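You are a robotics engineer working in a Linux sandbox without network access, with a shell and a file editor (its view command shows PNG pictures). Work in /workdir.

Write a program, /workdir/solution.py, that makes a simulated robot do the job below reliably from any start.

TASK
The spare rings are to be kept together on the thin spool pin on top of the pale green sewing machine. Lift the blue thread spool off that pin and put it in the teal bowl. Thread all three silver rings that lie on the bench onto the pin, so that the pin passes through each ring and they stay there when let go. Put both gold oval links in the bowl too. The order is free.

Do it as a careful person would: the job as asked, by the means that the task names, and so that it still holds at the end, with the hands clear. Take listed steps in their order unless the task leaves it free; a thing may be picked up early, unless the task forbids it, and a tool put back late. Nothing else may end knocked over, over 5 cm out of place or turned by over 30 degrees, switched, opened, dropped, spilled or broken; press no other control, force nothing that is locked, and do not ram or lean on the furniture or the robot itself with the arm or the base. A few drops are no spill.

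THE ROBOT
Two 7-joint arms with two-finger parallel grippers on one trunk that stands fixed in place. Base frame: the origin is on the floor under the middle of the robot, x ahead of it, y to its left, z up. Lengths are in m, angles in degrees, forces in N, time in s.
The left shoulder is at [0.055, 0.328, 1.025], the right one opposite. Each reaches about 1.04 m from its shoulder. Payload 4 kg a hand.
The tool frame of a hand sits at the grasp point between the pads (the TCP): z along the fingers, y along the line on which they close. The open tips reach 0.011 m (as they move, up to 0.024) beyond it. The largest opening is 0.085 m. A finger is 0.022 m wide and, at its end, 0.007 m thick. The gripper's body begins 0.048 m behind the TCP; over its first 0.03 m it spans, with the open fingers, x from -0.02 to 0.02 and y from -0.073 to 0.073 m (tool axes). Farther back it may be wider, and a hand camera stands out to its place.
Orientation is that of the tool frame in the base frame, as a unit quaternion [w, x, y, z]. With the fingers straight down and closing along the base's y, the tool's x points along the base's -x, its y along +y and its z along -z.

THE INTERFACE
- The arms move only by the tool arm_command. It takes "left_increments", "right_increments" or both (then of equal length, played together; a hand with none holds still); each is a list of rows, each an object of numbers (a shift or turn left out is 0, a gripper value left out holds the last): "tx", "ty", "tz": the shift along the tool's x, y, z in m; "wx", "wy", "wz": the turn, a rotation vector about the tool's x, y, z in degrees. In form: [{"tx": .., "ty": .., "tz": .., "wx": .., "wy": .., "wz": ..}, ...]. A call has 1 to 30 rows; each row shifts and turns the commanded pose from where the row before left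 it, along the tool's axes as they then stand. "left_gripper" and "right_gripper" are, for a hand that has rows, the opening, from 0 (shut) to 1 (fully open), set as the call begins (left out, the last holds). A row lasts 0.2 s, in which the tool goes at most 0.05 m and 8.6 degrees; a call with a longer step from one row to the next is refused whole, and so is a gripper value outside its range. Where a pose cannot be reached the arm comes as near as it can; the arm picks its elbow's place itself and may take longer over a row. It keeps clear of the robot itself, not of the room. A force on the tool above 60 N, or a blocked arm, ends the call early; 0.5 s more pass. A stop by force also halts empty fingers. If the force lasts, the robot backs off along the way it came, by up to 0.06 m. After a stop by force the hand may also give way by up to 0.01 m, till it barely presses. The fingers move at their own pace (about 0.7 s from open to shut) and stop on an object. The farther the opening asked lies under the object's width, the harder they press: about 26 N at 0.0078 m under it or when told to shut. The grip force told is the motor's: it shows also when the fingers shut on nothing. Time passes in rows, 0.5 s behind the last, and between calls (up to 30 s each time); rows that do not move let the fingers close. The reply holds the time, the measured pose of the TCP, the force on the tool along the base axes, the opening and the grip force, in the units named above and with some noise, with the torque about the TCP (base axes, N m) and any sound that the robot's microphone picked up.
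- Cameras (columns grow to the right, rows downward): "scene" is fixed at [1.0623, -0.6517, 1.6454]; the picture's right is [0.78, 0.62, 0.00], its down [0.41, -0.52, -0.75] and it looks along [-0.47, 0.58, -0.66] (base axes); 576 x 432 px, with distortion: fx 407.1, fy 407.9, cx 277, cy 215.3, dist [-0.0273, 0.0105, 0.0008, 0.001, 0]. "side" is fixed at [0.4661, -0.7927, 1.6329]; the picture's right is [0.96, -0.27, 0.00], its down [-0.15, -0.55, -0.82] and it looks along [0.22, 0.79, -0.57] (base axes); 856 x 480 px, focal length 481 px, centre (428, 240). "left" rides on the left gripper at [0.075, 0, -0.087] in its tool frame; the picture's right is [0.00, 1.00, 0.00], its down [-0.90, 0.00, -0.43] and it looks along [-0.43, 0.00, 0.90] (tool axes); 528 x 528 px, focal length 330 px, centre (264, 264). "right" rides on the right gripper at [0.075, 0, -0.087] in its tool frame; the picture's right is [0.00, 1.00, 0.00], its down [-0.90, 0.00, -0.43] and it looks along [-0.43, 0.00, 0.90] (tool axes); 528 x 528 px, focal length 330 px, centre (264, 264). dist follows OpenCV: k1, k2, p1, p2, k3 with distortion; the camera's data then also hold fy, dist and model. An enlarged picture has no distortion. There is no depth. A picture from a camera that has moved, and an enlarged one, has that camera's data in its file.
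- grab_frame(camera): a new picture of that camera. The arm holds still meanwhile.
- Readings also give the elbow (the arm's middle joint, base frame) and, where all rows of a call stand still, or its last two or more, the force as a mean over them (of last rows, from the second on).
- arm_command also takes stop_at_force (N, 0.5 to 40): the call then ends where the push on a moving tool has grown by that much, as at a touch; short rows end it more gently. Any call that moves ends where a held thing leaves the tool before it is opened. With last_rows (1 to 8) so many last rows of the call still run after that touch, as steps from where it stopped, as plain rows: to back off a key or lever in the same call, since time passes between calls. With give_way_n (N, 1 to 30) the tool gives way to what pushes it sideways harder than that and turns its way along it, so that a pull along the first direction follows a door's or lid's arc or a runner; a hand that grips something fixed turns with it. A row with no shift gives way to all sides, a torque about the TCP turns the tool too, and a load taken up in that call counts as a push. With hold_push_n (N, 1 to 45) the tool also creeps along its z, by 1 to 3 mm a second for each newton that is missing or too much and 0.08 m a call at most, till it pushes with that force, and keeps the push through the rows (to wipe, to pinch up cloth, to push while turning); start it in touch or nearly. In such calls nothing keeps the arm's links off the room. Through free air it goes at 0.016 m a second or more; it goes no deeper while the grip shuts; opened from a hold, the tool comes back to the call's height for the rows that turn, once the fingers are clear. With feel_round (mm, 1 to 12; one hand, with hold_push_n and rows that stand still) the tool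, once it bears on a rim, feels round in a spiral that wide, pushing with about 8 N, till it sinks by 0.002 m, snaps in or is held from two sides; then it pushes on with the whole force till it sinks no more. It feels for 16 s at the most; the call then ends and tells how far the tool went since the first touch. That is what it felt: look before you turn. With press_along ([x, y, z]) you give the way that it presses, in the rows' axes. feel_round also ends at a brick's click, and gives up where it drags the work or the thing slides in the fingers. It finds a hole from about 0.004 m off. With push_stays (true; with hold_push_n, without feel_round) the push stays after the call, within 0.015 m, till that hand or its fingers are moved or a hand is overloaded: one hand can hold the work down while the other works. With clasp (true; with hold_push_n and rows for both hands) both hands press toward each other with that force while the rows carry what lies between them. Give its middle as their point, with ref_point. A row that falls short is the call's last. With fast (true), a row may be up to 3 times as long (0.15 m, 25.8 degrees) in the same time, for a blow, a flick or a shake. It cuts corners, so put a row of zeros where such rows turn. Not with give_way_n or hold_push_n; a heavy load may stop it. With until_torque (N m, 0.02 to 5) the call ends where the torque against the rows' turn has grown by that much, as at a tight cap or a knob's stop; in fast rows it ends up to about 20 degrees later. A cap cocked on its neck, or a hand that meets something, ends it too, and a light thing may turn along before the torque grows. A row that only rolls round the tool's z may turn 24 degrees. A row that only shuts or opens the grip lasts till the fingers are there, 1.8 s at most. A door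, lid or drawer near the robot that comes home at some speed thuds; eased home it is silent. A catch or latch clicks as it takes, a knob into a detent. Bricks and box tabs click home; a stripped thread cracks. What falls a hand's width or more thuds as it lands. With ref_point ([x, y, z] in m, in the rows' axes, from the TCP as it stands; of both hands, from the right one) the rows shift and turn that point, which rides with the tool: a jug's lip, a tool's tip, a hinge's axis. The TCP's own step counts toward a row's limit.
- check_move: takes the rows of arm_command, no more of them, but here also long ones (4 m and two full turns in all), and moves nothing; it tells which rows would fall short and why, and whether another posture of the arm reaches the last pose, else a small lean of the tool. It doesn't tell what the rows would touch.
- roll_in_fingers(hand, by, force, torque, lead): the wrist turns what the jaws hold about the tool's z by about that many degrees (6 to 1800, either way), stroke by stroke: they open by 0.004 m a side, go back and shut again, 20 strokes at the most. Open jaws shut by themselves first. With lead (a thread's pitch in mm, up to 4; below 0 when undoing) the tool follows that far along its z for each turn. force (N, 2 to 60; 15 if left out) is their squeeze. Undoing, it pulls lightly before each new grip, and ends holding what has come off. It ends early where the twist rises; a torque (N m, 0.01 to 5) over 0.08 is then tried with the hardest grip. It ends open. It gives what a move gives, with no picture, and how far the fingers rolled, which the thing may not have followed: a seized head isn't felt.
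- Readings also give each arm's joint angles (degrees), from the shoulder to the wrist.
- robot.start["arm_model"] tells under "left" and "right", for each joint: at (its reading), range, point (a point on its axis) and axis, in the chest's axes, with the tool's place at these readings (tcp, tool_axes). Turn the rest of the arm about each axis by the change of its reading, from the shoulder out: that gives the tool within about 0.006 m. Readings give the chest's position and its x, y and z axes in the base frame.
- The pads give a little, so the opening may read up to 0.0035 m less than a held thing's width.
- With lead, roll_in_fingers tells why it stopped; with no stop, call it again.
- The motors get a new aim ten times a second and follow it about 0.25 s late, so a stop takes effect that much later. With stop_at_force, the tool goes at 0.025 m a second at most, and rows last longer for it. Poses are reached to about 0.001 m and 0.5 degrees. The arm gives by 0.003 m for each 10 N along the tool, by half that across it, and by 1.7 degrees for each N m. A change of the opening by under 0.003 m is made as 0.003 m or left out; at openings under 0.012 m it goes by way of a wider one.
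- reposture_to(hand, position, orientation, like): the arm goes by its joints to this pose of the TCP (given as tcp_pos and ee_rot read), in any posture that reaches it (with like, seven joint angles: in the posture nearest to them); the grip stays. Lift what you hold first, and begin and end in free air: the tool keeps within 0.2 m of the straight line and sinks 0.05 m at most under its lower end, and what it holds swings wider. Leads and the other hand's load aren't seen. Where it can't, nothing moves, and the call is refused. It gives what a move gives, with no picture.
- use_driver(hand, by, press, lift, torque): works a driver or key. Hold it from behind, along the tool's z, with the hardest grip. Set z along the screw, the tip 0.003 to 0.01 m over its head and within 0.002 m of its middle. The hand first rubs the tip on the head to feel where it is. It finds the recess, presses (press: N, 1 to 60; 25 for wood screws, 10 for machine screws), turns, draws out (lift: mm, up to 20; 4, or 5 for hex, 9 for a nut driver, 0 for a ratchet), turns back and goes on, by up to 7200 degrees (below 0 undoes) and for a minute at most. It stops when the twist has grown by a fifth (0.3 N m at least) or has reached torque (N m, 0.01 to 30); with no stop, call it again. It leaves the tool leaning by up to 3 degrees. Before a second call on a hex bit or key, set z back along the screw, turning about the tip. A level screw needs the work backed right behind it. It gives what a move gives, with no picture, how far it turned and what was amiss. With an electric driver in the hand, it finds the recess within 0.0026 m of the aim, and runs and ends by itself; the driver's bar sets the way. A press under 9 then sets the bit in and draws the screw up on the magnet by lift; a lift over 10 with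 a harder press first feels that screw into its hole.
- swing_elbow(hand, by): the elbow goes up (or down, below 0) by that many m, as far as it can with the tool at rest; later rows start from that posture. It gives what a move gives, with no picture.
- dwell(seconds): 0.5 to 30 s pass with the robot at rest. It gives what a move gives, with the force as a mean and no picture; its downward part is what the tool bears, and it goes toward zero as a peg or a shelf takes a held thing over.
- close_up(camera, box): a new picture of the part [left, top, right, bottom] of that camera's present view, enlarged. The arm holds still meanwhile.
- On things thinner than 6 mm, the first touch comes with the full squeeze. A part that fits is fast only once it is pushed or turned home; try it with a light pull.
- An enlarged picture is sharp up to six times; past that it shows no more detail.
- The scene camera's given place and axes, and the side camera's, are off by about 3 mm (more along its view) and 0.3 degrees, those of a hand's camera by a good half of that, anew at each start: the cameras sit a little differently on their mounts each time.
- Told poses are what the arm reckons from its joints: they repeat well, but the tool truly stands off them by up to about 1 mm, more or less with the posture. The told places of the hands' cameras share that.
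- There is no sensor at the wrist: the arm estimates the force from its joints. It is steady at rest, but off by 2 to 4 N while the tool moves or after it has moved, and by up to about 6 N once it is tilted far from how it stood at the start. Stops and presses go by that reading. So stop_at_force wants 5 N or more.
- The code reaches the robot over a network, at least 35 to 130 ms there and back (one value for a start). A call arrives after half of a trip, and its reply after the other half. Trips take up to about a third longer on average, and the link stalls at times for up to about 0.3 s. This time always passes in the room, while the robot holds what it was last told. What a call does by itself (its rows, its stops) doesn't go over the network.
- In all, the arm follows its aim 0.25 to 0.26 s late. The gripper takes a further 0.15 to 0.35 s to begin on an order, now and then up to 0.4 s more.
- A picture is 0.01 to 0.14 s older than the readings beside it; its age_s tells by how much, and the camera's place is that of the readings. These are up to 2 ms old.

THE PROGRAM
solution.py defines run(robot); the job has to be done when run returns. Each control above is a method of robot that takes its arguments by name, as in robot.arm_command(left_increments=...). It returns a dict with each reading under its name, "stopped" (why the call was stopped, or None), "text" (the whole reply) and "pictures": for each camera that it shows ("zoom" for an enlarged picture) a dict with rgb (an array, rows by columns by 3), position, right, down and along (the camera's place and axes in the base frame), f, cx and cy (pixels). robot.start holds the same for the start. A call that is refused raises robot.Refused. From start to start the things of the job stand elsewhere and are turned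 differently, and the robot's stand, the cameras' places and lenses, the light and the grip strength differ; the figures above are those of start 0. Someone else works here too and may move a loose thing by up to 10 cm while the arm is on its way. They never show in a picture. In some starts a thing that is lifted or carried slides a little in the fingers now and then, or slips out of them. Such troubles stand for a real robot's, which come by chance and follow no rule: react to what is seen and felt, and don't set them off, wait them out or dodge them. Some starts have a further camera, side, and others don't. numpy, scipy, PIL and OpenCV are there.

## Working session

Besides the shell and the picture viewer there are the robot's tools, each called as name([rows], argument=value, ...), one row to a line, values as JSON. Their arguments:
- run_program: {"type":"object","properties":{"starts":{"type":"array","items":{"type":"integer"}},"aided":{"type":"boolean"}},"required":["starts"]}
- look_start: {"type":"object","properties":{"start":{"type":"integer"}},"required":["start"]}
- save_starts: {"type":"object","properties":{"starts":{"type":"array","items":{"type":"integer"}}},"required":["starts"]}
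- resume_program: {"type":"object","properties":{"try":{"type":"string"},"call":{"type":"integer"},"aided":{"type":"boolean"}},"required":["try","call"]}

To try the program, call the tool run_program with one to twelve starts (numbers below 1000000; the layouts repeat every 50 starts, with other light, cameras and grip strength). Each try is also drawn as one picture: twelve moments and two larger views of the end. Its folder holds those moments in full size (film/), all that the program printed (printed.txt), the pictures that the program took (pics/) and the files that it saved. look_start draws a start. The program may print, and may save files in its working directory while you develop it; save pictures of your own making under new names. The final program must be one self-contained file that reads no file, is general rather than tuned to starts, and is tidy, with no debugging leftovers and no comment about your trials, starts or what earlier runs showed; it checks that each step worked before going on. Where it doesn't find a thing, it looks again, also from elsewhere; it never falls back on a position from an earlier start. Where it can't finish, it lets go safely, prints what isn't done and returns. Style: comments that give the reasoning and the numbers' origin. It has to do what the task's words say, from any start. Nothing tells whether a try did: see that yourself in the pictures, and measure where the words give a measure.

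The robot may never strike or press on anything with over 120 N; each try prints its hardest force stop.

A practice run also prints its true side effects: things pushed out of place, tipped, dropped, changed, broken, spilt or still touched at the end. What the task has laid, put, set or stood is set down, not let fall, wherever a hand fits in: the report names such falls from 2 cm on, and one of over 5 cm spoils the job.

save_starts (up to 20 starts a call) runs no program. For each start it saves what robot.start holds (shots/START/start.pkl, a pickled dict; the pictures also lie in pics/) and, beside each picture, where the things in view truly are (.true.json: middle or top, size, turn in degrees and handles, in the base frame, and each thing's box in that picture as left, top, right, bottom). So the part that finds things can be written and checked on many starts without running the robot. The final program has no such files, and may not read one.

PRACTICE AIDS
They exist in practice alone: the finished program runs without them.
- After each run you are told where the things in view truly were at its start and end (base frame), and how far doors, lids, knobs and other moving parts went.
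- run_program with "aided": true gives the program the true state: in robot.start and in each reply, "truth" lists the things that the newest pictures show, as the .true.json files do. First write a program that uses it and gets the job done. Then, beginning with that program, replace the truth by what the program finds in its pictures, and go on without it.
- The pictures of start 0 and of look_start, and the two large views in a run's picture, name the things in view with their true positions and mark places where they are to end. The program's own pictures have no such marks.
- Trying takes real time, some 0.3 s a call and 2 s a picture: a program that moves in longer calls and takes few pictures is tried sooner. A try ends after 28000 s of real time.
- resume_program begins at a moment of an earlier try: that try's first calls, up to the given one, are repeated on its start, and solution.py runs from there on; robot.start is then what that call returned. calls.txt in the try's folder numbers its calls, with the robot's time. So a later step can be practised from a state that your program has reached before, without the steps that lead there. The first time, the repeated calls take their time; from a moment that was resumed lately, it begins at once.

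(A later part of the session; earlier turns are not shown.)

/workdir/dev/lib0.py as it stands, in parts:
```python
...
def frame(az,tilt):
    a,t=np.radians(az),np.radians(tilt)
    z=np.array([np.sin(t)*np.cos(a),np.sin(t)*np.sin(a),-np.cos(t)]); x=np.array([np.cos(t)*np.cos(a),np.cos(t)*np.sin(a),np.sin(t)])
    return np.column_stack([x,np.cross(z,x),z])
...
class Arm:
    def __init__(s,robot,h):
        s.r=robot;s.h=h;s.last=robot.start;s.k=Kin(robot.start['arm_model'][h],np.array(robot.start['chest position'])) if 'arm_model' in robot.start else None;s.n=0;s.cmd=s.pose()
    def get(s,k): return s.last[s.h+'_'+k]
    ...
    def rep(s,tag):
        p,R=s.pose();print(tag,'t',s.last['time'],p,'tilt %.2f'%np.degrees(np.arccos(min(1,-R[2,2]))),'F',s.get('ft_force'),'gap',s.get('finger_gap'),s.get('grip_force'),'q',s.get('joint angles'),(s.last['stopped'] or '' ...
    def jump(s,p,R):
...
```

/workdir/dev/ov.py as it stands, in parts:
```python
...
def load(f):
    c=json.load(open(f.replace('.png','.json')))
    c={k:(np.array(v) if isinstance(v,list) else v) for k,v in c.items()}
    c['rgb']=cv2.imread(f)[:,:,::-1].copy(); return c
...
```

View /tmp/m.png

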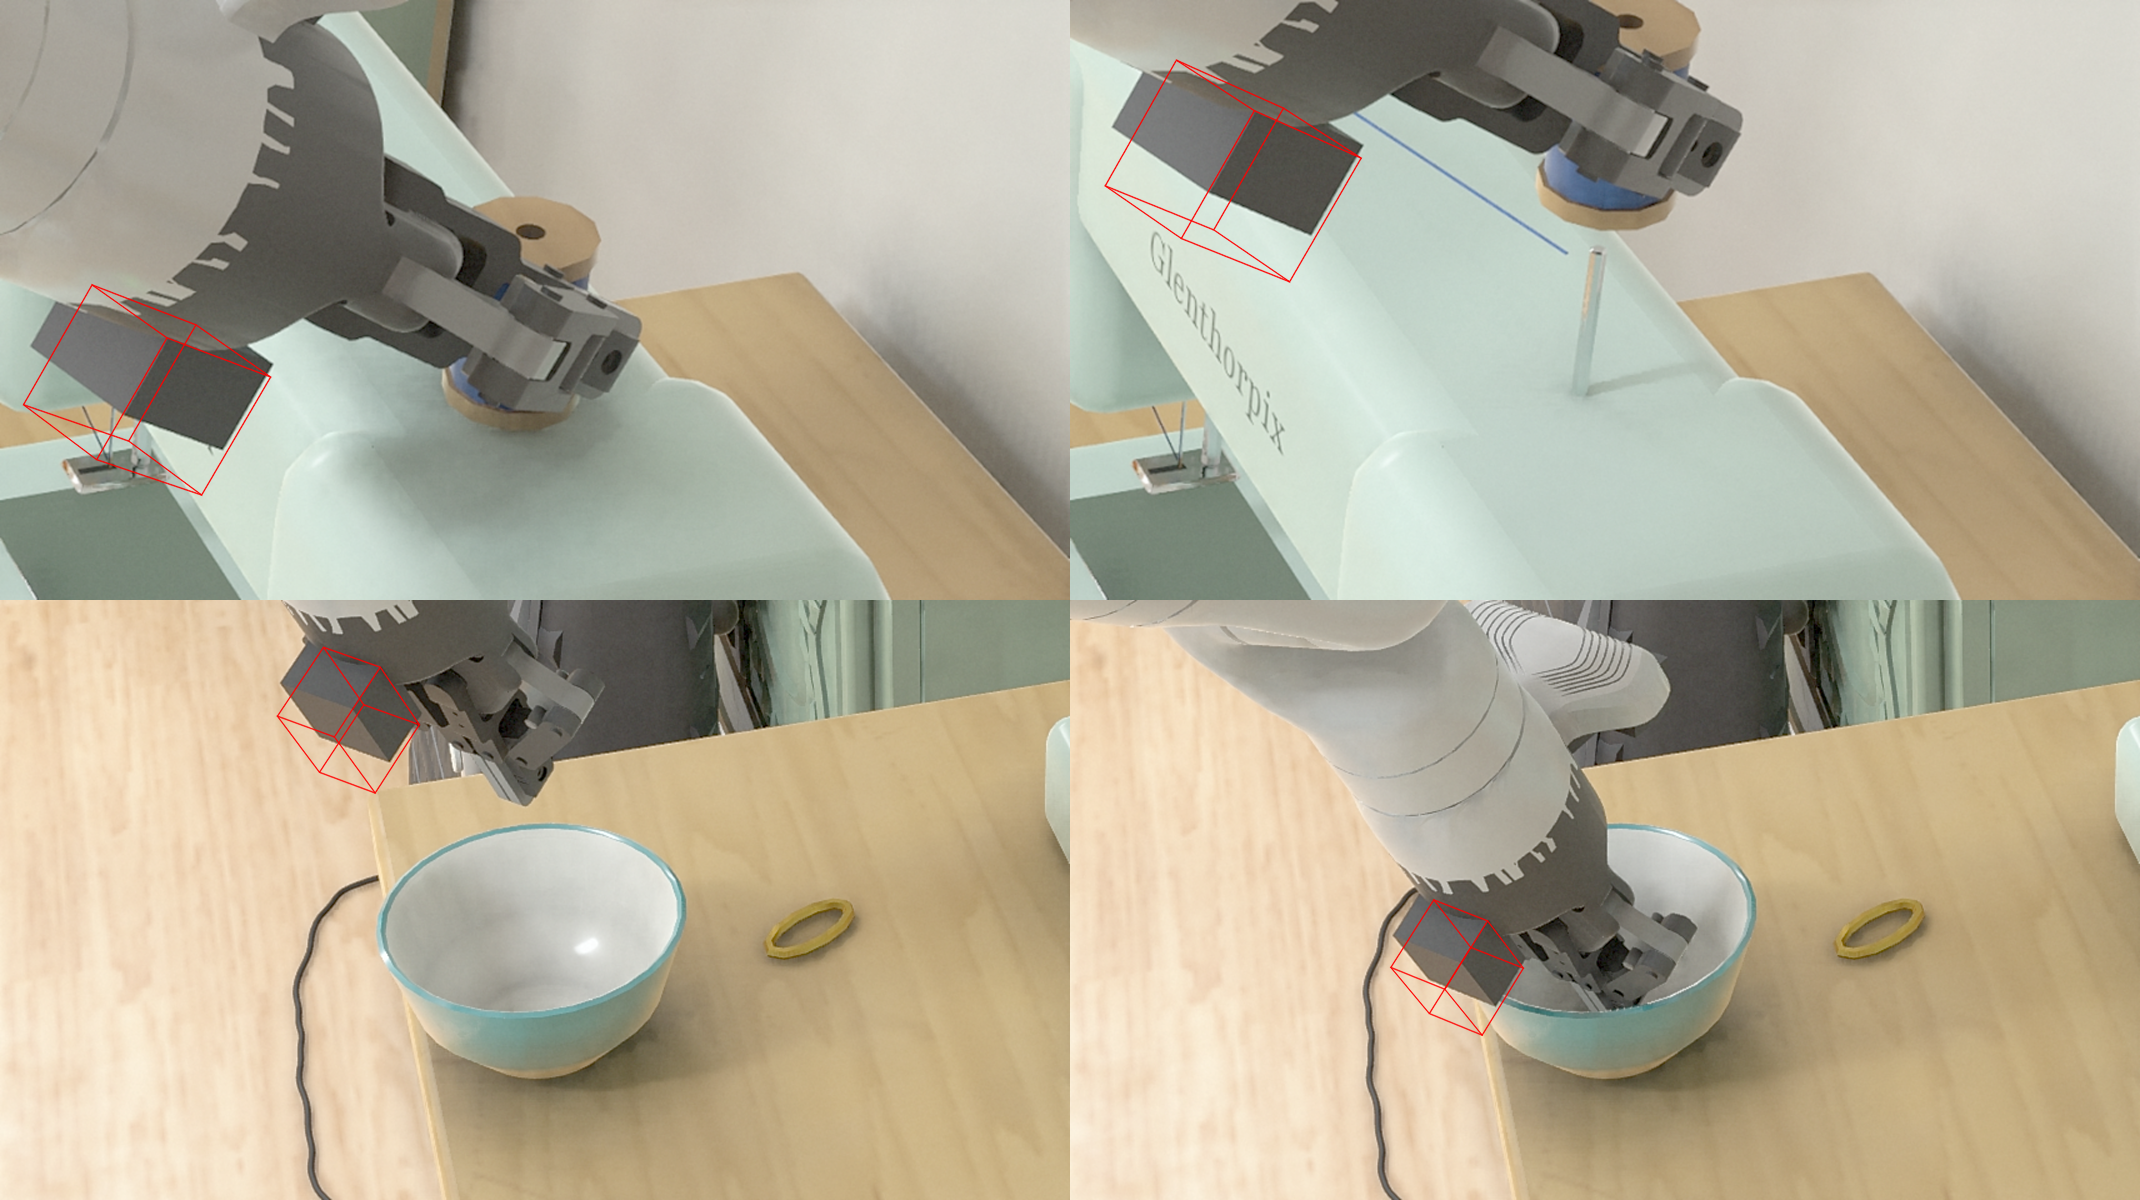

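```bash
cd /workdir; cat > dev/p1_geom.py <<'E'
import itertools
from dataclasses import dataclass, field

import cv2
import numpy as np
from scipy import ndimage, optimize
from scipy.spatial.transform import Rotation

# ---------------------------------------------------------------------------
# The workplace. Sizes are measured ones, in m. The "site" frame has its origin
# under the spool pin, u towards the wall, v along the machine towards its
# needle; z stays the height above the floor. Where the site lies is seen anew.
# ---------------------------------------------------------------------------
BENCH_Z, BED_Z, TOP_Z, PIN_TOP_Z = 0.800, 0.850, 1.070, 1.110
BENCH_U, BENCH_V = (-0.375, 0.325), (-0.75, 0.41)
MACHINE = np.array([  # boxes as u, v and z ranges
    [-0.090, 0.090, -0.100, 0.300, BENCH_Z, BED_Z],   # bed
    [-0.060, 0.060, -0.092, 0.010, BED_Z, TOP_Z],     # pillar
    [-0.045, 0.045, 0.000, 0.292, 0.980, TOP_Z],      # arm
    [-0.048, 0.048, 0.222, 0.292, 0.925, TOP_Z]])     # head
FITTINGS = np.array([
    [-0.045, 0.045, -0.124, -0.092, 0.975, 1.065],    # hand wheel
    [-0.074, -0.060, -0.045, -0.005, 0.880, 0.920],   # start button, with room to spare
    [-0.025, 0.030, 0.230, 0.315, BED_Z, 0.940],      # needle, foot and lifter
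    [-0.003, 0.003, -0.003, 0.003, TOP_Z, PIN_TOP_Z],  # spool pin
    [0.130, 0.600, -0.450, -0.150, BENCH_Z, 0.890],   # stamp and ink pad
    [0.170, 0.600, -1.000, -0.300, 1.120, 1.700],     # drawers on the wall
    [0.320, 0.600, -2.000, 2.000, 0.000, 2.500],      # wall
    [-0.200, 0.600, 0.600, 2.000, 0.000, 2.500]])     # cabinet

RING_R, RING_WIRE = 0.018, 0.003                      # centre line and wire radius: 42 mm over all
LINK_A, LINK_B, LINK_WIRE = 0.0225, 0.0105, 0.002     # half axes of the centre line: 49 x 25 mm
SPOOL_R, SPOOL_H = 0.016, 0.045
BOWL_R, BOWL_H, BOWL_FLOOR = 0.059, 0.061, 0.007
# The middle of the bowl's wall as (radius, height); the wall is 7 mm thick.
BOWL_WALL = np.array([[0, .0035], [.018, .0035], [.031, .010], [.043, .021], [.052, .037], [.0585, .0575]])
BOWL_HALF_WALL = 0.0035

UP = np.array([0.0, 0.0, 1.0])
FULL_GAP = 0.085


def heading(degrees):
    """Level unit vectors at these angles from the base's x axis."""
    a = np.radians(degrees)
    return np.stack([np.cos(a), np.sin(a), np.zeros_like(a)], -1)


def bearing(vector):
    return np.degrees(np.arctan2(vector[..., 1], vector[..., 0]))


def wrap(degrees, period=360.0):
    return (degrees + period / 2) % period - period / 2


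def grid(*ranges):
    """Every combination of the given values, as one flat array for each range."""
    return [g.ravel().astype(float) for g in np.meshgrid(*ranges, indexing="ij")]


# A pose of a hand is five numbers: the TCP, the azimuth towards which the fingers
# lean, and their tilt from straight down. The jaws then always close along a level
# line, as things that lie flat need, and the camera rides on the upper side.
def tool_axes(azimuth, tilt):
    ahead, t = heading(np.asarray(azimuth, float)), np.radians(tilt)[..., None]
    x, z = ahead * np.cos(t) + UP * np.sin(t), ahead * np.sin(t) - UP * np.cos(t)
    return np.stack([x, np.cross(z, x), z], -1)


def pose_for(point, azimuth, tilt, in_tool=(0, 0, 0)):
    """The poses that bring the tool's point in_tool to point."""
    azimuth, tilt = np.broadcast_arrays(np.asarray(azimuth, float), np.asarray(tilt, float))
    offset = np.einsum("...ij,...j->...i", tool_axes(azimuth, tilt), np.asarray(in_tool, float))
    return np.concatenate([point - offset, azimuth[..., None], tilt[..., None]], -1)


def to_base(poses, points):
    """Points given in the tool frame, for each of the poses."""
    axes = tool_axes(poses[..., 3], poses[..., 4])
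    return poses[..., None, :3] + points @ np.swapaxes(axes, -1, -2)


def to_tool(pose, points):
    return (points - pose[:3]) @ tool_axes(pose[3], pose[4])


def shifted(poses, shift):
    moved = np.array(poses, float)
    moved[..., :3] += shift
    return moved


def backed(poses, distance):
    """The poses drawn back along the fingers."""
    return shifted(poses, -distance * tool_axes(poses[..., 3], poses[..., 4])[..., 2])


def between(start, end, step, turn):
    """Poses from start (left out) to end, at most step (m) and turn (degrees) apart."""
    change = end - start
    count = max(1, int(np.ceil(max(np.linalg.norm(change[:3]) / step, np.hypot(*change[3:]) / turn))))
    return start + change * np.linspace(0, 1, count + 1)[1:, None]


def tip_reach(gap):
    """How far the finger tips stand beyond the TCP. The fingers swing on 57.5 mm
    links, so this grows from 11 mm (open) to 24 mm (shut)."""
    return np.sqrt(0.0575 ** 2 - (gap / 2 - 0.0057) ** 2) - 0.033


def hand_balls(gap):
    """The hand at this opening as balls (x, y, z, radius) in the tool frame."""
    half, tip = gap / 2, tip_reach(gap)
    swing = np.radians(40) - np.arcsin((half - 0.0057) / 0.0575)
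    knuckle = (0.0306 + 0.0315 * np.cos(swing) + 0.0038 * np.sin(swing),
               -0.0835 + 0.0315 * np.sin(swing) - 0.0038 * np.cos(swing))
    bars = [  # (y, z) of both ends, half the bar's width along x, radius, count
        ((half + 0.004, tip - 0.004), (half + 0.004, tip - 0.034), 0.0075, 0.004, 5),   # pad
        ((half + 0.008, tip - 0.014), (half + 0.012, tip - 0.040), 0.001, 0.007, 3),    # its back
        ((half + 0.0255, tip - 0.051), knuckle, 0.007, 0.007, 6),                       # outer link
        ((half + 0.0075, tip - 0.0445), (0.0132, -0.0775), 0.013, 0.007, 4)]            # inner link
    balls = [(sx * x, sy * y, z, radius) for a, b, x, radius, count in bars
             for y, z in np.linspace(a, b, count) for sx in (-1, 1) for sy in (-1, 1)]
    balls += [(0, y, -0.080, 0.020) for y in (-0.042, -0.02, 0, 0.02, 0.042)]           # palm
    balls += [(0, 0, z, 0.042) for z in np.arange(-0.115, -0.28, -0.03)] + [(0, 0, -0.31, 0.06)]
    balls += [(0.082, 0, -0.102, 0.022), (0.056, 0, -0.115, 0.012)]                     # camera
    balls += [(0.055, y, -0.155, 0.025) for y in (-0.028, 0, 0.028)]                    # wrist housing
    balls += [(-0.045, y, z, 0.018) for y in (-0.006, 0.006) for z in (-0.096, -0.112)]  # plug box
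    return np.array(balls)


def box_distance(points, boxes):
    """Distance to the nearest of the boxes; below 0 inside one."""
    middle, half = (boxes[:, 1::2] + boxes[:, ::2]) / 2, (boxes[:, 1::2] - boxes[:, ::2]) / 2
    out = np.abs(points[..., None, :] - middle) - half
    return (np.linalg.norm(np.maximum(out, 0), axis=-1) + np.minimum(out.max(-1), 0)).min(-1)


def bowl_distance(points, foot):
    """Distance to the wall of the bowl that stands at foot, from inside or outside."""
    local = points - foot
    flat = np.stack([np.hypot(local[..., 0], local[..., 1]), local[..., 2]], -1)[..., None, :]
    start, edge = BOWL_WALL[:-1], np.diff(BOWL_WALL, axis=0)
    along = np.clip(((flat - start) * edge).sum(-1) / (edge ** 2).sum(-1), 0, 1)
    return np.linalg.norm(flat - start - along[..., None] * edge, axis=-1).min(-1) - BOWL_HALF_WALL


@dataclass
class Thing:
    """A ring, link or spool. Its axis is a link's length, or a spool's or ring's bore."""
    kind: str
    centre: np.ndarray
    axis: np.ndarray
    score: float = 1.0
    tried: list = field(default_factory=list)   # azimuths of grasps that missed it

    @property
    def half_height(self):
        if self.kind == "spool":
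            return SPOOL_H / 2 if abs(self.axis[2]) > 0.7 else SPOOL_R
        return RING_WIRE if self.kind == "ring" else LINK_WIRE

    def balls(self):
        """Its shape as balls (x, y, z, radius)."""
        turn = np.radians(np.arange(0, 360, 30))[:, None]
        side = np.cross(self.axis, UP if abs(self.axis[2]) < 0.7 else heading(0.0))
        side /= np.linalg.norm(side)
        circle = np.cos(turn) * side + np.sin(turn) * np.cross(self.axis, side)
        if self.kind == "ring":
            points, radius = RING_R * circle, RING_WIRE
        elif self.kind == "link":
            points, radius = LINK_A * np.cos(turn) * self.axis + LINK_B * np.sin(turn) * side, LINK_WIRE
        else:
            radius = 0.003
            points = np.vstack([(SPOOL_R - radius) * circle + end * (SPOOL_H / 2 - radius) * self.axis
                                for end in (-1, 0, 1)])
        return np.column_stack([self.centre + points, np.full(len(points), radius)])


class Site:
    """Where the machine stands, and with it the bench; and the loose things seen there."""

    def __init__(self, pin, yaw):
        self.pin, self.yaw = np.array([pin[0], pin[1], 0.0]), yaw
        self.bowl = None     # the middle of its foot
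        self.things = []     # what still lies about

    @property
    def axes(self):
        return np.column_stack([heading(self.yaw), heading(self.yaw + 90), UP])

    def local(self, points):
        return (points - self.pin) @ self.axes

    def base(self, points):
        return np.asarray(points, float) @ self.axes.T + self.pin

    def inside_bench(self, points):
        """How far the points lie inside the bench's outline, seen from above."""
        u, v = np.moveaxis(self.local(points)[..., :2], -1, 0)
        return np.minimum(np.minimum(u - BENCH_U[0], BENCH_U[1] - u), np.minimum(v - BENCH_V[0], BENCH_V[1] - v))

    def clearance(self, poses, balls, floor=None, bowl=True, pin=True, avoid=()):
        """The least free room round these balls of the tool frame, for each pose.
        What lies under the height floor is left out: the fingers are to touch it."""
        points = to_base(poses, balls[:, :3])
        boxes = np.vstack([MACHINE, FITTINGS])
        boxes = boxes[(boxes[:, 5] > (floor or 0) + 1e-4) & (pin | (boxes[:, 5] != PIN_TOP_Z))]
        room = box_distance(self.local(points), boxes)
        if floor is None:
            room = np.minimum(room, points[..., 2] - BENCH_Z)
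        if bowl and self.bowl is not None:
            room = np.minimum(room, bowl_distance(points, self.bowl))
        for thing in avoid:   # as an upright cylinder round it
            radius = {"ring": 0.021, "link": 0.021, "spool": 0.026}[thing.kind]
            out = np.linalg.norm((points - thing.centre)[..., :2], axis=-1) - radius
            room = np.minimum(room, np.maximum(out, points[..., 2] - thing.centre[2] - thing.half_height))
        return (room - balls[:, 3]).min(-1)

E
cat > dev/p2_arm.py <<'E'

# ---------------------------------------------------------------------------
# Moving an arm
# ---------------------------------------------------------------------------
class Setback(Exception):
    """A step did not work; the job looks again and goes on from what it sees."""


class Dropped(Setback):
    """The held thing left the fingers."""


class Arm:
    def __init__(self, robot, hand):
        self.robot, self.hand, self.reading = robot, hand, robot.start
        model = robot.start["arm_model"][hand]
        joints = np.array(model["point"]) + robot.start["chest position"]
        self.upper, self.fore = np.linalg.norm(joints[3] - joints[1]), np.linalg.norm(joints[5] - joints[3])
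        self.palm = np.linalg.norm(np.array(model["tcp"]) - model["point"][5])   # wrist to TCP
        self.shoulder = np.array([*joints[0, :2], joints[1, 2]])
        self.first_axis = np.sign(model["axis"][0][2])
        self.aim = None         # the commanded pose, once the arm is in its working posture
        self.gap = FULL_GAP     # the opening at which the fingers are expected to stand
        self.load = None        # the balls of the held thing, in the tool frame

    def read(self, name):
        return self.reading[f"{self.hand}_{name}"]

    def measured(self):
        """The pose that the arm reports."""
        w, x, y, z = self.read("ee_rot")
        axes = Rotation.from_quat([x, y, z, w]).as_matrix()
        azimuth = bearing(axes[:, 1]) + 90
        if self.aim is not None:
            azimuth = self.aim[3] + wrap(azimuth - self.aim[3])
        return np.array([*self.read("tcp_pos"), azimuth, np.degrees(np.arctan2(axes[2, 0], -axes[2, 2]))])

    def balls(self, gap=None):
        hand = hand_balls(self.gap if gap is None else gap)
        return hand if self.load is None else np.vstack([hand, self.load])

    def facing(self, point):
        """The azimuth of a point as seen from the shoulder."""
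        return bearing(np.asarray(point)[..., :3] - self.shoulder)

    def triangle(self, poses):
        """Shoulder to wrist, and the angles from upright of upper arm and forearm, elbow up."""
        wrist = backed(poses, self.palm)[..., :3] - self.shoulder
        span = np.linalg.norm(wrist, axis=-1)
        line = np.arccos(wrist[..., 2] / span)

        def corner(near, far):
            return np.arccos(np.clip((near ** 2 + span ** 2 - far ** 2) / (2 * near * span), -1, 1))
        return wrist, line - corner(self.upper, self.fore), line + corner(self.fore, self.upper)

    def strain(self, poses):
        """0 for a pose that the arm takes with ease, 1 at the edge of what it can do."""
        wrist, _, fore = self.triangle(poses)
        span, plane = np.linalg.norm(wrist, axis=-1), bearing(wrist)
        forearm = heading(plane) * np.sin(fore)[..., None] + UP * np.cos(fore)[..., None]
        fingers = tool_axes(poses[..., 3], poses[..., 4])[..., 2]
        bend = np.degrees(np.arccos(np.clip((forearm * fingers).sum(-1), -1, 1)))
        return np.maximum.reduce([
            np.zeros_like(span),
            1 - (self.upper + self.fore - 0.006 - span) / 0.06,   # elbow 14 degrees short of straight
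            1 - (span - 0.275) / 0.08,                            # elbow 7 degrees short of its stop
            1 - (0.15 - np.hypot(wrist[..., 0], wrist[..., 1])) / -0.1,   # wrist over the shoulder
            1 - (110 - bend) / 15,                                # the wrist bends 117 degrees
            1 - (140 - np.abs(poses[..., 3] - plane)) / 60])      # the hand rolls 175 degrees

    def take_posture(self, pose):
        """Go by the joints into the working posture: elbow up, camera on top, and
        the three rolling joints at the middle of their range."""
        wrist, upper, fore = self.triangle(pose)
        upper, fore = np.degrees([upper, fore])
        like = [self.first_axis * bearing(wrist), upper, 0, fore - upper, 0, 180 - pose[4] - fore, 0]
        x, y, z, w = Rotation.from_matrix(tool_axes(pose[3], pose[4])).as_quat()
        try:
            self.reading = self.robot.reposture_to(hand=self.hand, position=pose[:3].tolist(), like=[
                float(angle) for angle in like], orientation=[float(c) for c in (w, x, y, z)])
        except self.robot.Refused as refusal:
            raise Setback(f"the {self.hand} arm cannot take its posture: {refusal}")
        self.aim = pose.copy()
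        self.check_arrival(pose)

    def check_arrival(self, pose):
        now = self.measured()
        if self.reading["stopped"] or np.linalg.norm(now[:3] - pose[:3]) > 0.008 or np.abs(now - pose)[3:].max() > 3:
            self.aim = now
            raise Setback(f"the {self.hand} arm did not get there ({self.reading['stopped']})")

    def play(self, poses, **options):
        """One call through up to 30 poses. Says whether it ran to its end."""
        rows, last = [], self.aim
        for pose in poses:
            axes = tool_axes(last[3], last[4])
            turn = Rotation.from_matrix(axes.T @ tool_axes(pose[3], pose[4])).as_rotvec(degrees=True)
            rows.append(dict(zip(("tx", "ty", "tz", "wx", "wy", "wz"), [*to_tool(last, pose[:3]).tolist(), *turn.tolist()])))
            last = pose
        self.reading = self.robot.arm_command(**{f"{self.hand}_increments": rows}, **options)
        # After a stop the command lies where the tool got to.
        self.aim = self.measured() if self.reading["stopped"] else last.copy()
        if self.load is not None and ("left the tool" in (self.reading["stopped"] or "")
                                      or self.read("finger_gap") < 0.003):
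            self.load = None
            raise Dropped("it left the fingers")
        return not self.reading["stopped"]

    def move(self, *stations, step=0.03, turn=6.0):
        """Through the stations along straight lines, at step m a row at most."""
        poses = np.vstack([between(a, b, step, turn) for a, b in zip((self.aim, *stations), stations)])
        for part in np.array_split(poses, int(np.ceil(len(poses) / 30))):
            self.play(part)
            self.check_arrival(part[-1])

    def feel(self, goal, step=0.002):
        """Creep towards goal. Says whether something was touched on the way."""
        poses = between(self.aim, goal, step, 2.0)
        parts = np.array_split(poses, int(np.ceil(len(poses) / 30)))
        return not all(self.play(part, stop_at_force=5) for part in parts)

    def set_gap(self, gap):
        """Set the fingers, which lets go of what they hold. Gives the opening reached."""
        self.load, self.gap = None, gap
        self.play([self.aim], **{f"{self.hand}_gripper": float(np.clip(gap / FULL_GAP, 0, 1))})
        for _ in range(4):   # the gripper may begin late
            before = self.read("finger_gap")
            if abs(before - gap) < 0.002 and gap > 0:
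                break
            self.play([self.aim])
            if abs(self.read("finger_gap") - before) < 0.0005:
                break
        self.gap = self.read("finger_gap")
        return self.gap

    def route(self, site, goal, shun=None):
        """The shortest free way to goal with at most two stations between. These lie
        above and in front of its two ends, where the bench is open."""
        start, balls = self.aim, self.balls()
        ends = np.array([start, goal])
        # 25 mm of room, but near an end no more than there is at that end.
        end_room = np.minimum(site.clearance(ends, balls), 0.025) - 0.002
        allowed = max(1.0, self.strain(ends).max() + 0.02)
        front = -heading(site.yaw)

        def stations(end, other):
            heights = sorted({end[2], end[2] + 0.04, end[2] + 0.09, max(other[2], end[2]), 1.0, 1.17, 1.23})
            return [np.array([*(end[:3] + back * front)[:2], z, *(end[3:] + share * (other - end)[3:])])
                    for z in heights if z >= min(end[2], other[2])
                    for back in (0, 0.06, 0.12, 0.2) for share in (0, 0.5, 1)]

        def length(a, b):
            return np.linalg.norm((b - a)[:3]) + 0.001 * np.hypot(*(b - a)[3:])

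        known = {}

        def leg_cost(a, b):
            key = a.tobytes() + b.tobytes()
            if key not in known:
                poses = between(a, b, 0.012, 5.0)
                away = np.linalg.norm(poses[:, None, :3] - ends[:, :3], axis=-1)
                need = np.minimum(0.025, (end_room + 0.2 * away).min(1))
                free = self.strain(poses).max() <= allowed and (site.clearance(poses, balls) >= need).all()
                risk = shun(poses).mean() if free and shun else 0
                known[key] = length(a, b) * (1 + 3 * risk) if free else np.inf
            return known[key]

        ways = [[start, goal]] + [[start, a, b, goal] for a in stations(start, goal) for b in stations(goal, start)]
        lengths = [sum(length(a, b) for a, b in zip(way, way[1:])) + 0.005 * len(way) for way in ways]
        best, best_cost = None, np.inf
        for index in np.argsort(lengths):
            if lengths[index] >= best_cost:
                break
            way, cost = ways[index], 0.005 * len(ways[index])
            for leg in (0, -2, 1)[:len(way) - 1]:   # the outer legs are shared by many ways
                cost += leg_cost(way[leg], way[leg + 1]) if cost < best_cost else 0
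            if cost < best_cost:
                best, best_cost = way, cost
        if best is None:
            raise Setback(f"no free way for the {self.hand} hand")
        return [b for a, b in zip(best, best[1:]) if length(a, b) > 1e-6] or [goal]

    def travel(self, site, goal, shun=None):
        self.move(*self.route(site, goal, shun), step=0.04 if self.load is None else 0.025)

E
cat > dev/p3_plan.py <<'E'

# ---------------------------------------------------------------------------
# Choosing grasps and releases
# ---------------------------------------------------------------------------
LOOK_BACK = 0.075   # from here the thing shows just above the finger tips


@dataclass
class Grasp:
    arm: Arm
    pose: np.ndarray    # with the jaws shut on the thing
    width: float        # of the thing between them
    opening: float      # of the jaws on the way there
    cost: float


def pad_point(tilt, gap, height):
    """The middle of the pad's level section at this height above its lowest corner."""
    t = np.radians(tilt)
    side = np.minimum(0.022, height / np.maximum(np.abs(np.sin(t)), 1e-6)) / 2
    z = tip_reach(gap) - (height - side * np.abs(np.sin(t))) / np.cos(t)
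    return np.stack([np.sign(t) * (side - 0.011), np.zeros_like(z), z], -1)


def crowding(room):
    """A cost that grows as the free room falls under 15 mm."""
    return np.where(room < 0.001, np.inf, 4 * np.clip(1 - room / 0.015, 0, 1) ** 2)


def effort(arm, *pose_sets):
    """A cost for the hardest of the poses; out of reach is infinite."""
    strain = np.max([arm.strain(poses) for poses in pose_sets], axis=0)
    return np.where(strain > 0.9, np.inf, strain ** 2)


def threading_poses(site, arm, centre, bore, stack):
    """For a ring with this centre and bore in the tool frame: the poses over the pin
    and on the stack, the ring's slant, and the cost, for the best lean of the hand."""
    azimuth, tilt = grid(arm.facing(site.pin) + np.arange(-30, 31, 10), np.arange(10, 76, 2))
    slant = np.arccos(np.abs(tool_axes(azimuth, tilt) @ bore)[:, 2].clip(0, 1))
    half = (RING_WIRE + RING_R * np.sin(slant))[:, None]
    over = pose_for(site.pin + UP * (PIN_TOP_Z + 0.008 + half), azimuth, tilt, centre)
    down = pose_for(site.pin + UP * (TOP_Z + stack + half), azimuth, tilt, centre)
    body = hand_balls(0.055)
    cost = (effort(arm, over, down) + (np.degrees(slant) / 25) ** 2
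            + crowding(site.clearance(down, body[body[:, 2] < -0.015], pin=False)) / 2
            + (wrap(azimuth - arm.facing(site.pin)) / 40) ** 2)
    best = np.argmin(cost)
    return over[best], down[best], np.degrees(slant[best]), cost[best]


def bowl_release(site, arm, load, gap):
    """The pose in which the hand lets go of this load in the bowl, how far the load
    is then above the bowl's wall, and the cost. The knuckles are wider than the bowl,
    so the more the hand leans, the less deep it gets."""
    centre = load[:, :3].mean(0)
    tilt, ahead, height = grid(np.arange(0, 51, 5), (-0.006, 0, 0.006, 0.012), np.arange(0.060, 0.004, -0.002))
    poses = pose_for(np.column_stack([ahead, 0 * ahead, height]), 0 * tilt, tilt, centre)

    def room(balls):
        return (bowl_distance(to_base(poses, balls[:, :3]), np.zeros(3)) - balls[:, 3]).min(-1).reshape(44, -1)
    hand, thing = room(hand_balls(gap)), room(load)
    # The bowl is 3 mm out of round and is seen to 2 mm.
    depth = np.cumprod((hand > 0.005) & (thing > 0), axis=1).sum(1) - 1
    rows = np.arange(len(depth))
    lowest = poses.reshape(44, -1, 5)[rows, depth]
    fall = np.where(depth < 0, np.inf, height.reshape(44, -1)[rows, depth] - BOWL_FLOOR
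                    - (centre @ tool_axes(0.0, lowest[:, 4])[:, 2].T - (to_base(lowest * [0, 0, 0, 0, 1], load[:, :3])[..., 2] - load[:, 3]).min(1)))
    pick, azimuth = grid(rows, arm.facing(site.bowl) + np.arange(-90, 91, 15))
    pick = pick.astype(int)
    out = np.column_stack([site.bowl + heading(azimuth) * lowest[pick, :1] + UP * lowest[pick, 2:3], azimuth, lowest[pick, 4]])
    cost = (effort(arm, out, backed(out, 0.09)) + crowding(site.clearance(out, hand_balls(gap), floor=BENCH_Z, bowl=False))
            + (fall[pick] / 0.012) ** 2 + (out[:, 4] / 40) ** 2 + ((azimuth - arm.facing(site.bowl)) / 90) ** 2)
    best = np.argmin(cost)
    return out[best], fall[pick][best], cost[best]


def held_balls(thing, pose):
    balls = thing.balls()
    return np.column_stack([to_tool(pose, balls[:, :3]), balls[:, 3]])


def grasps_of_lying(site, arm, thing):
    """Poses, widths, openings and costs of the grasps on a thing that lies or stands on a surface."""
    floor = thing.centre[2] - thing.half_height
    facing = arm.facing(thing.centre)
    tilts = np.arange(-30, 71, 5)
    if abs(thing.axis[2]) > 0.7:   # round from above
        azimuth, tilt = grid(facing + np.arange(-130, 131, 10), tilts)
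        width = np.full_like(tilt, 2 * (RING_R + RING_WIRE) if thing.kind == "ring" else 2 * SPOOL_R)
        cost = np.zeros_like(tilt)
    else:
        # Across its length it settles in the jaws by itself; end to end is second best.
        quarter, skew, tilt = grid(range(4), (-10, 0, 10), tilts)
        azimuth = facing + wrap(bearing(thing.axis) + 90 * quarter + skew - facing)
        endwise = quarter % 2 == 1
        sizes = (2 * (LINK_A + LINK_WIRE), 2 * (LINK_B + LINK_WIRE)) if thing.kind == "link" else (SPOOL_H, 2 * SPOOL_R)
        width = np.where(endwise, *sizes)
        cost = 2.5 * endwise + np.abs(skew) * np.where(endwise, 0.3, 0.06)
    height = thing.half_height - (0.004 if thing.kind == "spool" else 0.0003)
    poses = pose_for(thing.centre, azimuth, tilt, pad_point(tilt, width, height))
    cost = cost + effort(arm, poses, backed(poses, LOOK_BACK), shifted(poses, 0.03 * UP))
    cost += (tilt / 35) ** 2 + ((azimuth - facing) / 120) ** 2
    for missed in thing.tried:
        cost += 3 * np.exp(-(wrap(azimuth - missed, 180) / 25) ** 2)
    others = [other for other in site.things if other is not thing]
    spare = np.zeros_like(cost)
    total = np.full_like(cost, np.inf)
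    for size, extra in itertools.product(np.unique(width), (0.016, 0.008)):   # 8 mm a side, in a tight place 4
        these = np.flatnonzero(np.isfinite(cost) & (width == size))
        balls = hand_balls(size + extra)
        room = np.minimum.reduce([site.clearance(backed(poses[these], d), balls, floor=floor) for d in (0, 0.035, LOOK_BACK)])
        near = site.clearance(poses[these], balls[balls[:, 2] > 0], floor=2.6, bowl=False, avoid=others) if False else 1
        new = cost[these] + crowding(room) + (extra < 0.01)
        better = new < total[these]
        total[these[better]], spare[these[better]] = new[better], extra
    return poses, width, width + spare, total


def grasps_on_pin(site, arm, spool):
    """The same for the spool on its pin, which has to come straight up by the pin's length."""
    facing = arm.facing(spool.centre)
    azimuth, tilt = grid(facing + np.arange(-30, 31, 10), np.arange(20, 81, 2))
    poses = pose_for(spool.centre + 0.005 * UP, azimuth, tilt, (0, 0, 0.010))
    opening = np.full_like(tilt, 0.056)
    cost = (effort(arm, poses, shifted(poses, SPOOL_LIFT * UP)) + (tilt / 70) ** 2 + ((azimuth - facing) / 40) ** 2
            + crowding(site.clearance(poses, hand_balls(0.056), pin=False)) / 2)
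    return poses, np.full_like(tilt, 2 * SPOOL_R), opening, cost


SPOOL_LIFT = PIN_TOP_Z - TOP_Z + 0.012


def on_pin(site, thing):
    return np.linalg.norm((thing.centre - site.pin)[:2]) < 0.015 and thing.centre[2] > TOP_Z


def choose_grasp(site, arms, thing):
    """The best grasp of any of the arms, counting what it takes to put the thing away."""
    best = None
    for arm in arms:
        poses, width, opening, cost = (grasps_on_pin if on_pin(site, thing) else grasps_of_lying)(site, arm, thing)
        order = [i for i in np.argsort(cost) if np.isfinite(cost[i])]
        seen = set()
        for i in order:
            if best is not None and cost[i] >= best.cost:
                break
            if (poses[i, 4], width[i]) in seen:   # the azimuth does not change how it sits in the hand
                continue
            seen.add((poses[i, 4], width[i]))
            if thing.kind == "ring":
                later = threading_poses(site, arm, to_tool(poses[i], thing.centre), to_tool(poses[i], poses[i, :3] + UP), 0)[3]
            else:
                later = bowl_release(site, arm, held_balls(thing, poses[i]), width[i] + 0.008)[2]
            if np.isfinite(later) and (best is None or cost[i] + later < best.cost):
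                best = Grasp(arm, poses[i], width[i], opening[i], cost[i] + later)
    return best

E
cat > dev/t_plan.py <<'E'
import sys,json,pickle,time
exec(open('/workdir/dev/p1_geom.py').read()+open('/workdir/dev/p2_arm.py').read()+open('/workdir/dev/p3_plan.py').read())
np.set_printoptions(precision=3,suppress=True,linewidth=160)
class R: pass
def truth_site(T):
    P=[x for x in T if x['name']=='spool pin'][0]; site=Site(P['top'],P['yaw']+90)
    for x in T:
        if x['name']=='bowl': site.bowl=np.array([*x['centre'][:2],.8])
        k={'harness ring':'ring','hook link':'link','thread spool':'spool'}.get(x['name'])
        if k: site.things.append(Thing(k,np.array(x['centre']),heading(float(x['yaw'])) if k=='link' else UP))
    return site
if __name__=='__main__':
  for s in map(int,sys.argv[1:]):
    r=R(); r.start=pickle.load(open(f'/workdir/shots/{s}/start.pkl','rb'))
    site=truth_site(json.load(open(f'/workdir/shots/{s}/pics/000_scene.true.json'))['things'])
    arms=[Arm(r,'left'),Arm(r,'right')]
    for t in sorted(site.things,key=lambda t:t.kind):
        t0=time.time(); g=choose_grasp(site,arms,t)
        if g is None: print(s,t.kind,t.centre,'NONE'); continue
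        if t.kind=='ring': o=threading_poses(site,g.arm,to_tool(g.pose,t.centre),to_tool(g.pose,g.pose[:3]+UP),0); o='pin tilt %.0f slant %.0f cost %.1f'%(o[0][4],o[2],o[3])
        else: o=bowl_release(site,g.arm,held_balls(t,g.pose),g.width+.008); o='bowl tilt %.0f fall %.3f cost %.1f'%(o[0][4],o[1],o[2])
        print(s,t.kind,site.local(t.centre)[:2],g.arm.hand,'rel az %.0f tilt %.0f'%(g.pose[3]-g.arm.facing(t.centre),g.pose[4]),'w %.3f %.3f cost %.1f'%(g.width,g.opening,g.cost),o,'%.1fs'%(time.time()-t0))
E
python3 dev/t_plan.py 0 1 2 11 13 22 23 26 27 28
```

```text
0 link [-0.323  0.08 ] right rel az 21 tilt -5 w 0.025 0.041 cost 0.2 bowl tilt 10 fall 0.003 cost 0.1 1.8s
0 link [-0.208  0.249] left rel az 41 tilt 10 w 0.025 0.041 cost 0.3 bowl tilt 0 fall 0.003 cost 0.1 0.9s
0 ring [-0.011 -0.233] right rel az 0 tilt 35 w 0.042 0.058 cost 1.6 pin tilt 52 slant 17 cost 0.6 0.3s
0 ring [-0.262 -0.142] right rel az 0 tilt 35 w 0.042 0.058 cost 1.6 pin tilt 52 slant 17 cost 0.6 1.3s
0 ring [-0.121 -0.223] right rel az 0 tilt 35 w 0.042 0.058 cost 1.6 pin tilt 52 slant 17 cost 0.6 0.7s
0 spool [0. 0.] right rel az 0 tilt 56 w 0.032 0.056 cost 0.8 bowl tilt 10 fall 0.001 cost 0.1 1.2s
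1 link [-0.348 -0.069] left rel az 85 tilt 10 w 0.025 0.041 cost 0.7 bowl tilt 0 fall 0.003 cost 0.1 2.5s
1 link [-0.189 -0.072] left rel az -38 tilt 25 w 0.025 0.041 cost 0.7 bowl tilt 0 fall 0.001 cost 0.0 0.6s
1 ring [-0.307  0.051] right rel az 0 tilt 35 w 0.042 0.058 cost 1.6 pin tilt 52 slant 17 cost 0.6 1.7s
1 ring [-0.268 -0.091] right rel az 0 tilt 35 w 0.042 0.058 cost 1.6 pin tilt 52 slant 17 cost 0.6 1.5s
1 ring [-0.109 -0.159] right rel az 0 tilt 35 w 0.042 0.058 cost 1.6 pin tilt 52 slant 17 cost 0.6 0.6s
1 spool [0. 0.] left rel az 0 tilt 62 w 0.032 0.056 cost 0.9 bowl tilt 0 fall 0.001 cost 0.0 1.6s
2 link [-0.328  0.156] left rel az 8 tilt -5 w 0.025 0.041 cost 0.2 bowl tilt 10 fall 0.003 cost 0.1 1.1s
2 link [-0.359  0.075] left rel az 82 tilt -5 w 0.025 0.041 cost 0.6 bowl tilt 10 fall 0.003 cost 0.1 2.3s
2 ring [-0.198  0.034] right rel az 0 tilt 35 w 0.042 0.058 cost 1.5 pin tilt 50 slant 15 cost 0.5 1.2s
2 ring [-0.017 -0.252] right rel az 0 tilt 35 w 0.042 0.058 cost 1.5 pin tilt 50 slant 15 cost 0.5 0.2s
2 ring [-0.158 -0.189] right rel az 0 tilt 35 w 0.042 0.058 cost 1.5 pin tilt 50 slant 15 cost 0.5 0.9s
2 spool [0. 0.] left rel az 0 tilt 68 w 0.032 0.056 cost 1.0 bowl tilt 5 fall 0.002 cost 0.0 2.5s
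11 link [-0.211  0.129] left rel az -11 tilt 0 w 0.025 0.041 cost 2.5 bowl tilt 15 fall 0.003 cost 0.2 0.4s
11 link [-0.32   0.078] left rel az -55 tilt -5 w 0.025 0.041 cost 0.4 bowl tilt 10 fall 0.003 cost 0.1 1.0s
11 ring [-0.123 -0.161] right rel az 0 tilt 40 w 0.042 0.058 cost 2.3 pin tilt 62 slant 22 cost 1.0 0.6s
11 ring [ 0.014 -0.246] right rel az 0 tilt 45 w 0.042 0.058 cost 2.4 pin tilt 64 slant 19 cost 0.7 0.2s
11 ring [-0.246 -0.094] right rel az 0 tilt 40 w 0.042 0.058 cost 2.3 pin tilt 62 slant 22 cost 1.0 1.3s
11 spool [0. 0.] left rel az 0 tilt 70 w 0.032 0.056 cost 1.0 bowl tilt 5 fall 0.000 cost 0.0 0.8s
13 link [-0.231 -0.217] left rel az -19 tilt 40 w 0.025 0.041 cost 1.5 bowl tilt 5 fall 0.000 cost 0.0 2.3s
13 link [-0.339  0.239] left rel az 51 tilt -5 w 0.025 0.041 cost 0.3 bowl tilt 10 fall 0.003 cost 0.1 1.4s
13 ring [-0.348 -0.034] right rel az -10 tilt 40 w 0.042 0.058 cost 2.1 pin tilt 60 slant 20 cost 0.8 1.9s
13 ring [-0.013 -0.247] right rel az 0 tilt 40 w 0.042 0.058 cost 2.1 pin tilt 60 slant 20 cost 0.8 0.2s
13 ring [-0.324 -0.128] right rel az 20 tilt 40 w 0.042 0.058 cost 2.1 pin tilt 60 slant 20 cost 0.8 1.5s
13 spool [0. 0.] left rel az 0 tilt 72 w 0.032 0.056 cost 1.2 bowl tilt 5 fall 0.000 cost 0.0 1.9s
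22 link [-0.272 -0.019] left rel az -27 tilt 10 w 0.025 0.041 cost 0.2 bowl tilt 0 fall 0.003 cost 0.1 1.1s
22 link [-0.352  0.003] left rel az 46 tilt -10 w 0.025 0.041 cost 0.3 bowl tilt 0 fall 0.003 cost 0.1 0.9s
22 ring [-0.004 -0.166] left rel az 60 tilt 35 w 0.042 0.058 cost 1.3 pin tilt 36 slant 1 cost 0.0 0.3s
22 ring [-0.016 -0.25 ] left rel az 0 tilt 20 w 0.042 0.058 cost 0.3 pin tilt 22 slant 2 cost 0.0 0.2s
22 ring [-0.183 -0.08 ] left rel az 0 tilt 15 w 0.042 0.058 cost 0.3 pin tilt 22 slant 7 cost 0.1 0.7s
22 spool [0. 0.] left rel az 0 tilt 24 w 0.032 0.056 cost 0.1 bowl tilt 0 fall 0.001 cost 0.0 0.4s
23 link [-0.12  -0.046] left rel az 48 tilt 35 w 0.049 0.065 cost 5.7 bowl tilt 5 fall 0.012 cost 1.0 1.9s
23 link [-0.321 -0.001] left rel az -32 tilt -10 w 0.025 0.041 cost 0.2 bowl tilt 0 fall 0.003 cost 0.1 1.0s
23 ring [-0.133  0.119] left rel az 0 tilt 15 w 0.042 0.058 cost 0.3 pin tilt 24 slant 9 cost 0.2 0.6s
23 ring [-0.082 -0.168] left rel az 60 tilt 20 w 0.042 0.058 cost 0.7 pin tilt 24 slant 4 cost 0.0 0.4s
23 ring [-0.284 -0.206] left rel az 0 tilt 15 w 0.042 0.058 cost 0.3 pin tilt 24 slant 9 cost 0.2 0.8s
23 spool [0. 0.] left rel az 0 tilt 26 w 0.032 0.056 cost 0.2 bowl tilt 0 fall 0.001 cost 0.0 0.4s
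26 link [-0.303  0.126] left rel az 73 tilt -5 w 0.025 0.041 cost 0.6 bowl tilt 10 fall 0.003 cost 0.1 2.0s
26 link [-0.16  -0.011] right rel az 10 tilt 15 w 0.025 0.041 cost 1.9 bowl tilt 35 fall 0.007 cost 1.7 1.5s
26 ring [-0.061 -0.272] right rel az 0 tilt 40 w 0.042 0.058 cost 2.0 pin tilt 58 slant 18 cost 0.6 0.3s
26 ring [-0.265 -0.061] right rel az 0 tilt 40 w 0.042 0.058 cost 2.0 pin tilt 58 slant 18 cost 0.6 1.3s
26 ring [-0.337  0.025] right rel az 0 tilt 40 w 0.042 0.058 cost 2.0 pin tilt 58 slant 18 cost 0.6 1.8s
26 spool [0. 0.] left rel az 0 tilt 78 w 0.032 0.056 cost 1.4 bowl tilt 10 fall 0.001 cost 0.1 3.0s
27 link [-0.157  0.234] left rel az 81 tilt 10 w 0.025 0.041 cost 0.7 bowl tilt 0 fall 0.003 cost 0.1 0.7s
27 link [-0.192 -0.085] left rel az -22 tilt 15 w 0.025 0.041 cost 0.2 bowl tilt 0 fall 0.001 cost 0.0 0.4s
27 ring [-0.171 -0.189] left rel az 0 tilt 35 w 0.042 0.058 cost 1.6 pin tilt 52 slant 17 cost 0.6 1.0s
27 ring [-0.005 -0.149] right rel az 30 tilt 40 w 0.042 0.058 cost 2.1 pin tilt 58 slant 18 cost 0.7 0.2s
27 ring [-0.282  0.001] left rel az 0 tilt 35 w 0.042 0.058 cost 1.6 pin tilt 52 slant 17 cost 0.6 1.6s
27 spool [0. 0.] left rel az 0 tilt 56 w 0.032 0.056 cost 0.7 bowl tilt 0 fall 0.001 cost 0.0 0.4s
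28 link [0.428 0.723 0.802] NONE
28 link [-0.171 -0.014] left rel az 11 tilt 10 w 0.025 0.041 cost 0.2 bowl tilt 0 fall 0.003 cost 0.1 0.4s
28 ring [-0.148  0.086] left rel az 0 tilt 15 w 0.042 0.058 cost 0.4 pin tilt 26 slant 11 cost 0.2 0.6s
28 ring [-0.358 -0.209] left rel az 0 tilt 15 w 0.042 0.058 cost 0.4 pin tilt 26 slant 11 cost 0.2 1.0s
28 ring [-0.117 -0.227] left rel az 0 tilt 15 w 0.042 0.058 cost 0.4 pin tilt 26 slant 11 cost 0.2 0.5s
28 spool [0. 0.] left rel az 0 tilt 28 w 0.032 0.056 cost 0.2 bowl tilt 0 fall 0.001 cost 0.0 0.4s
```

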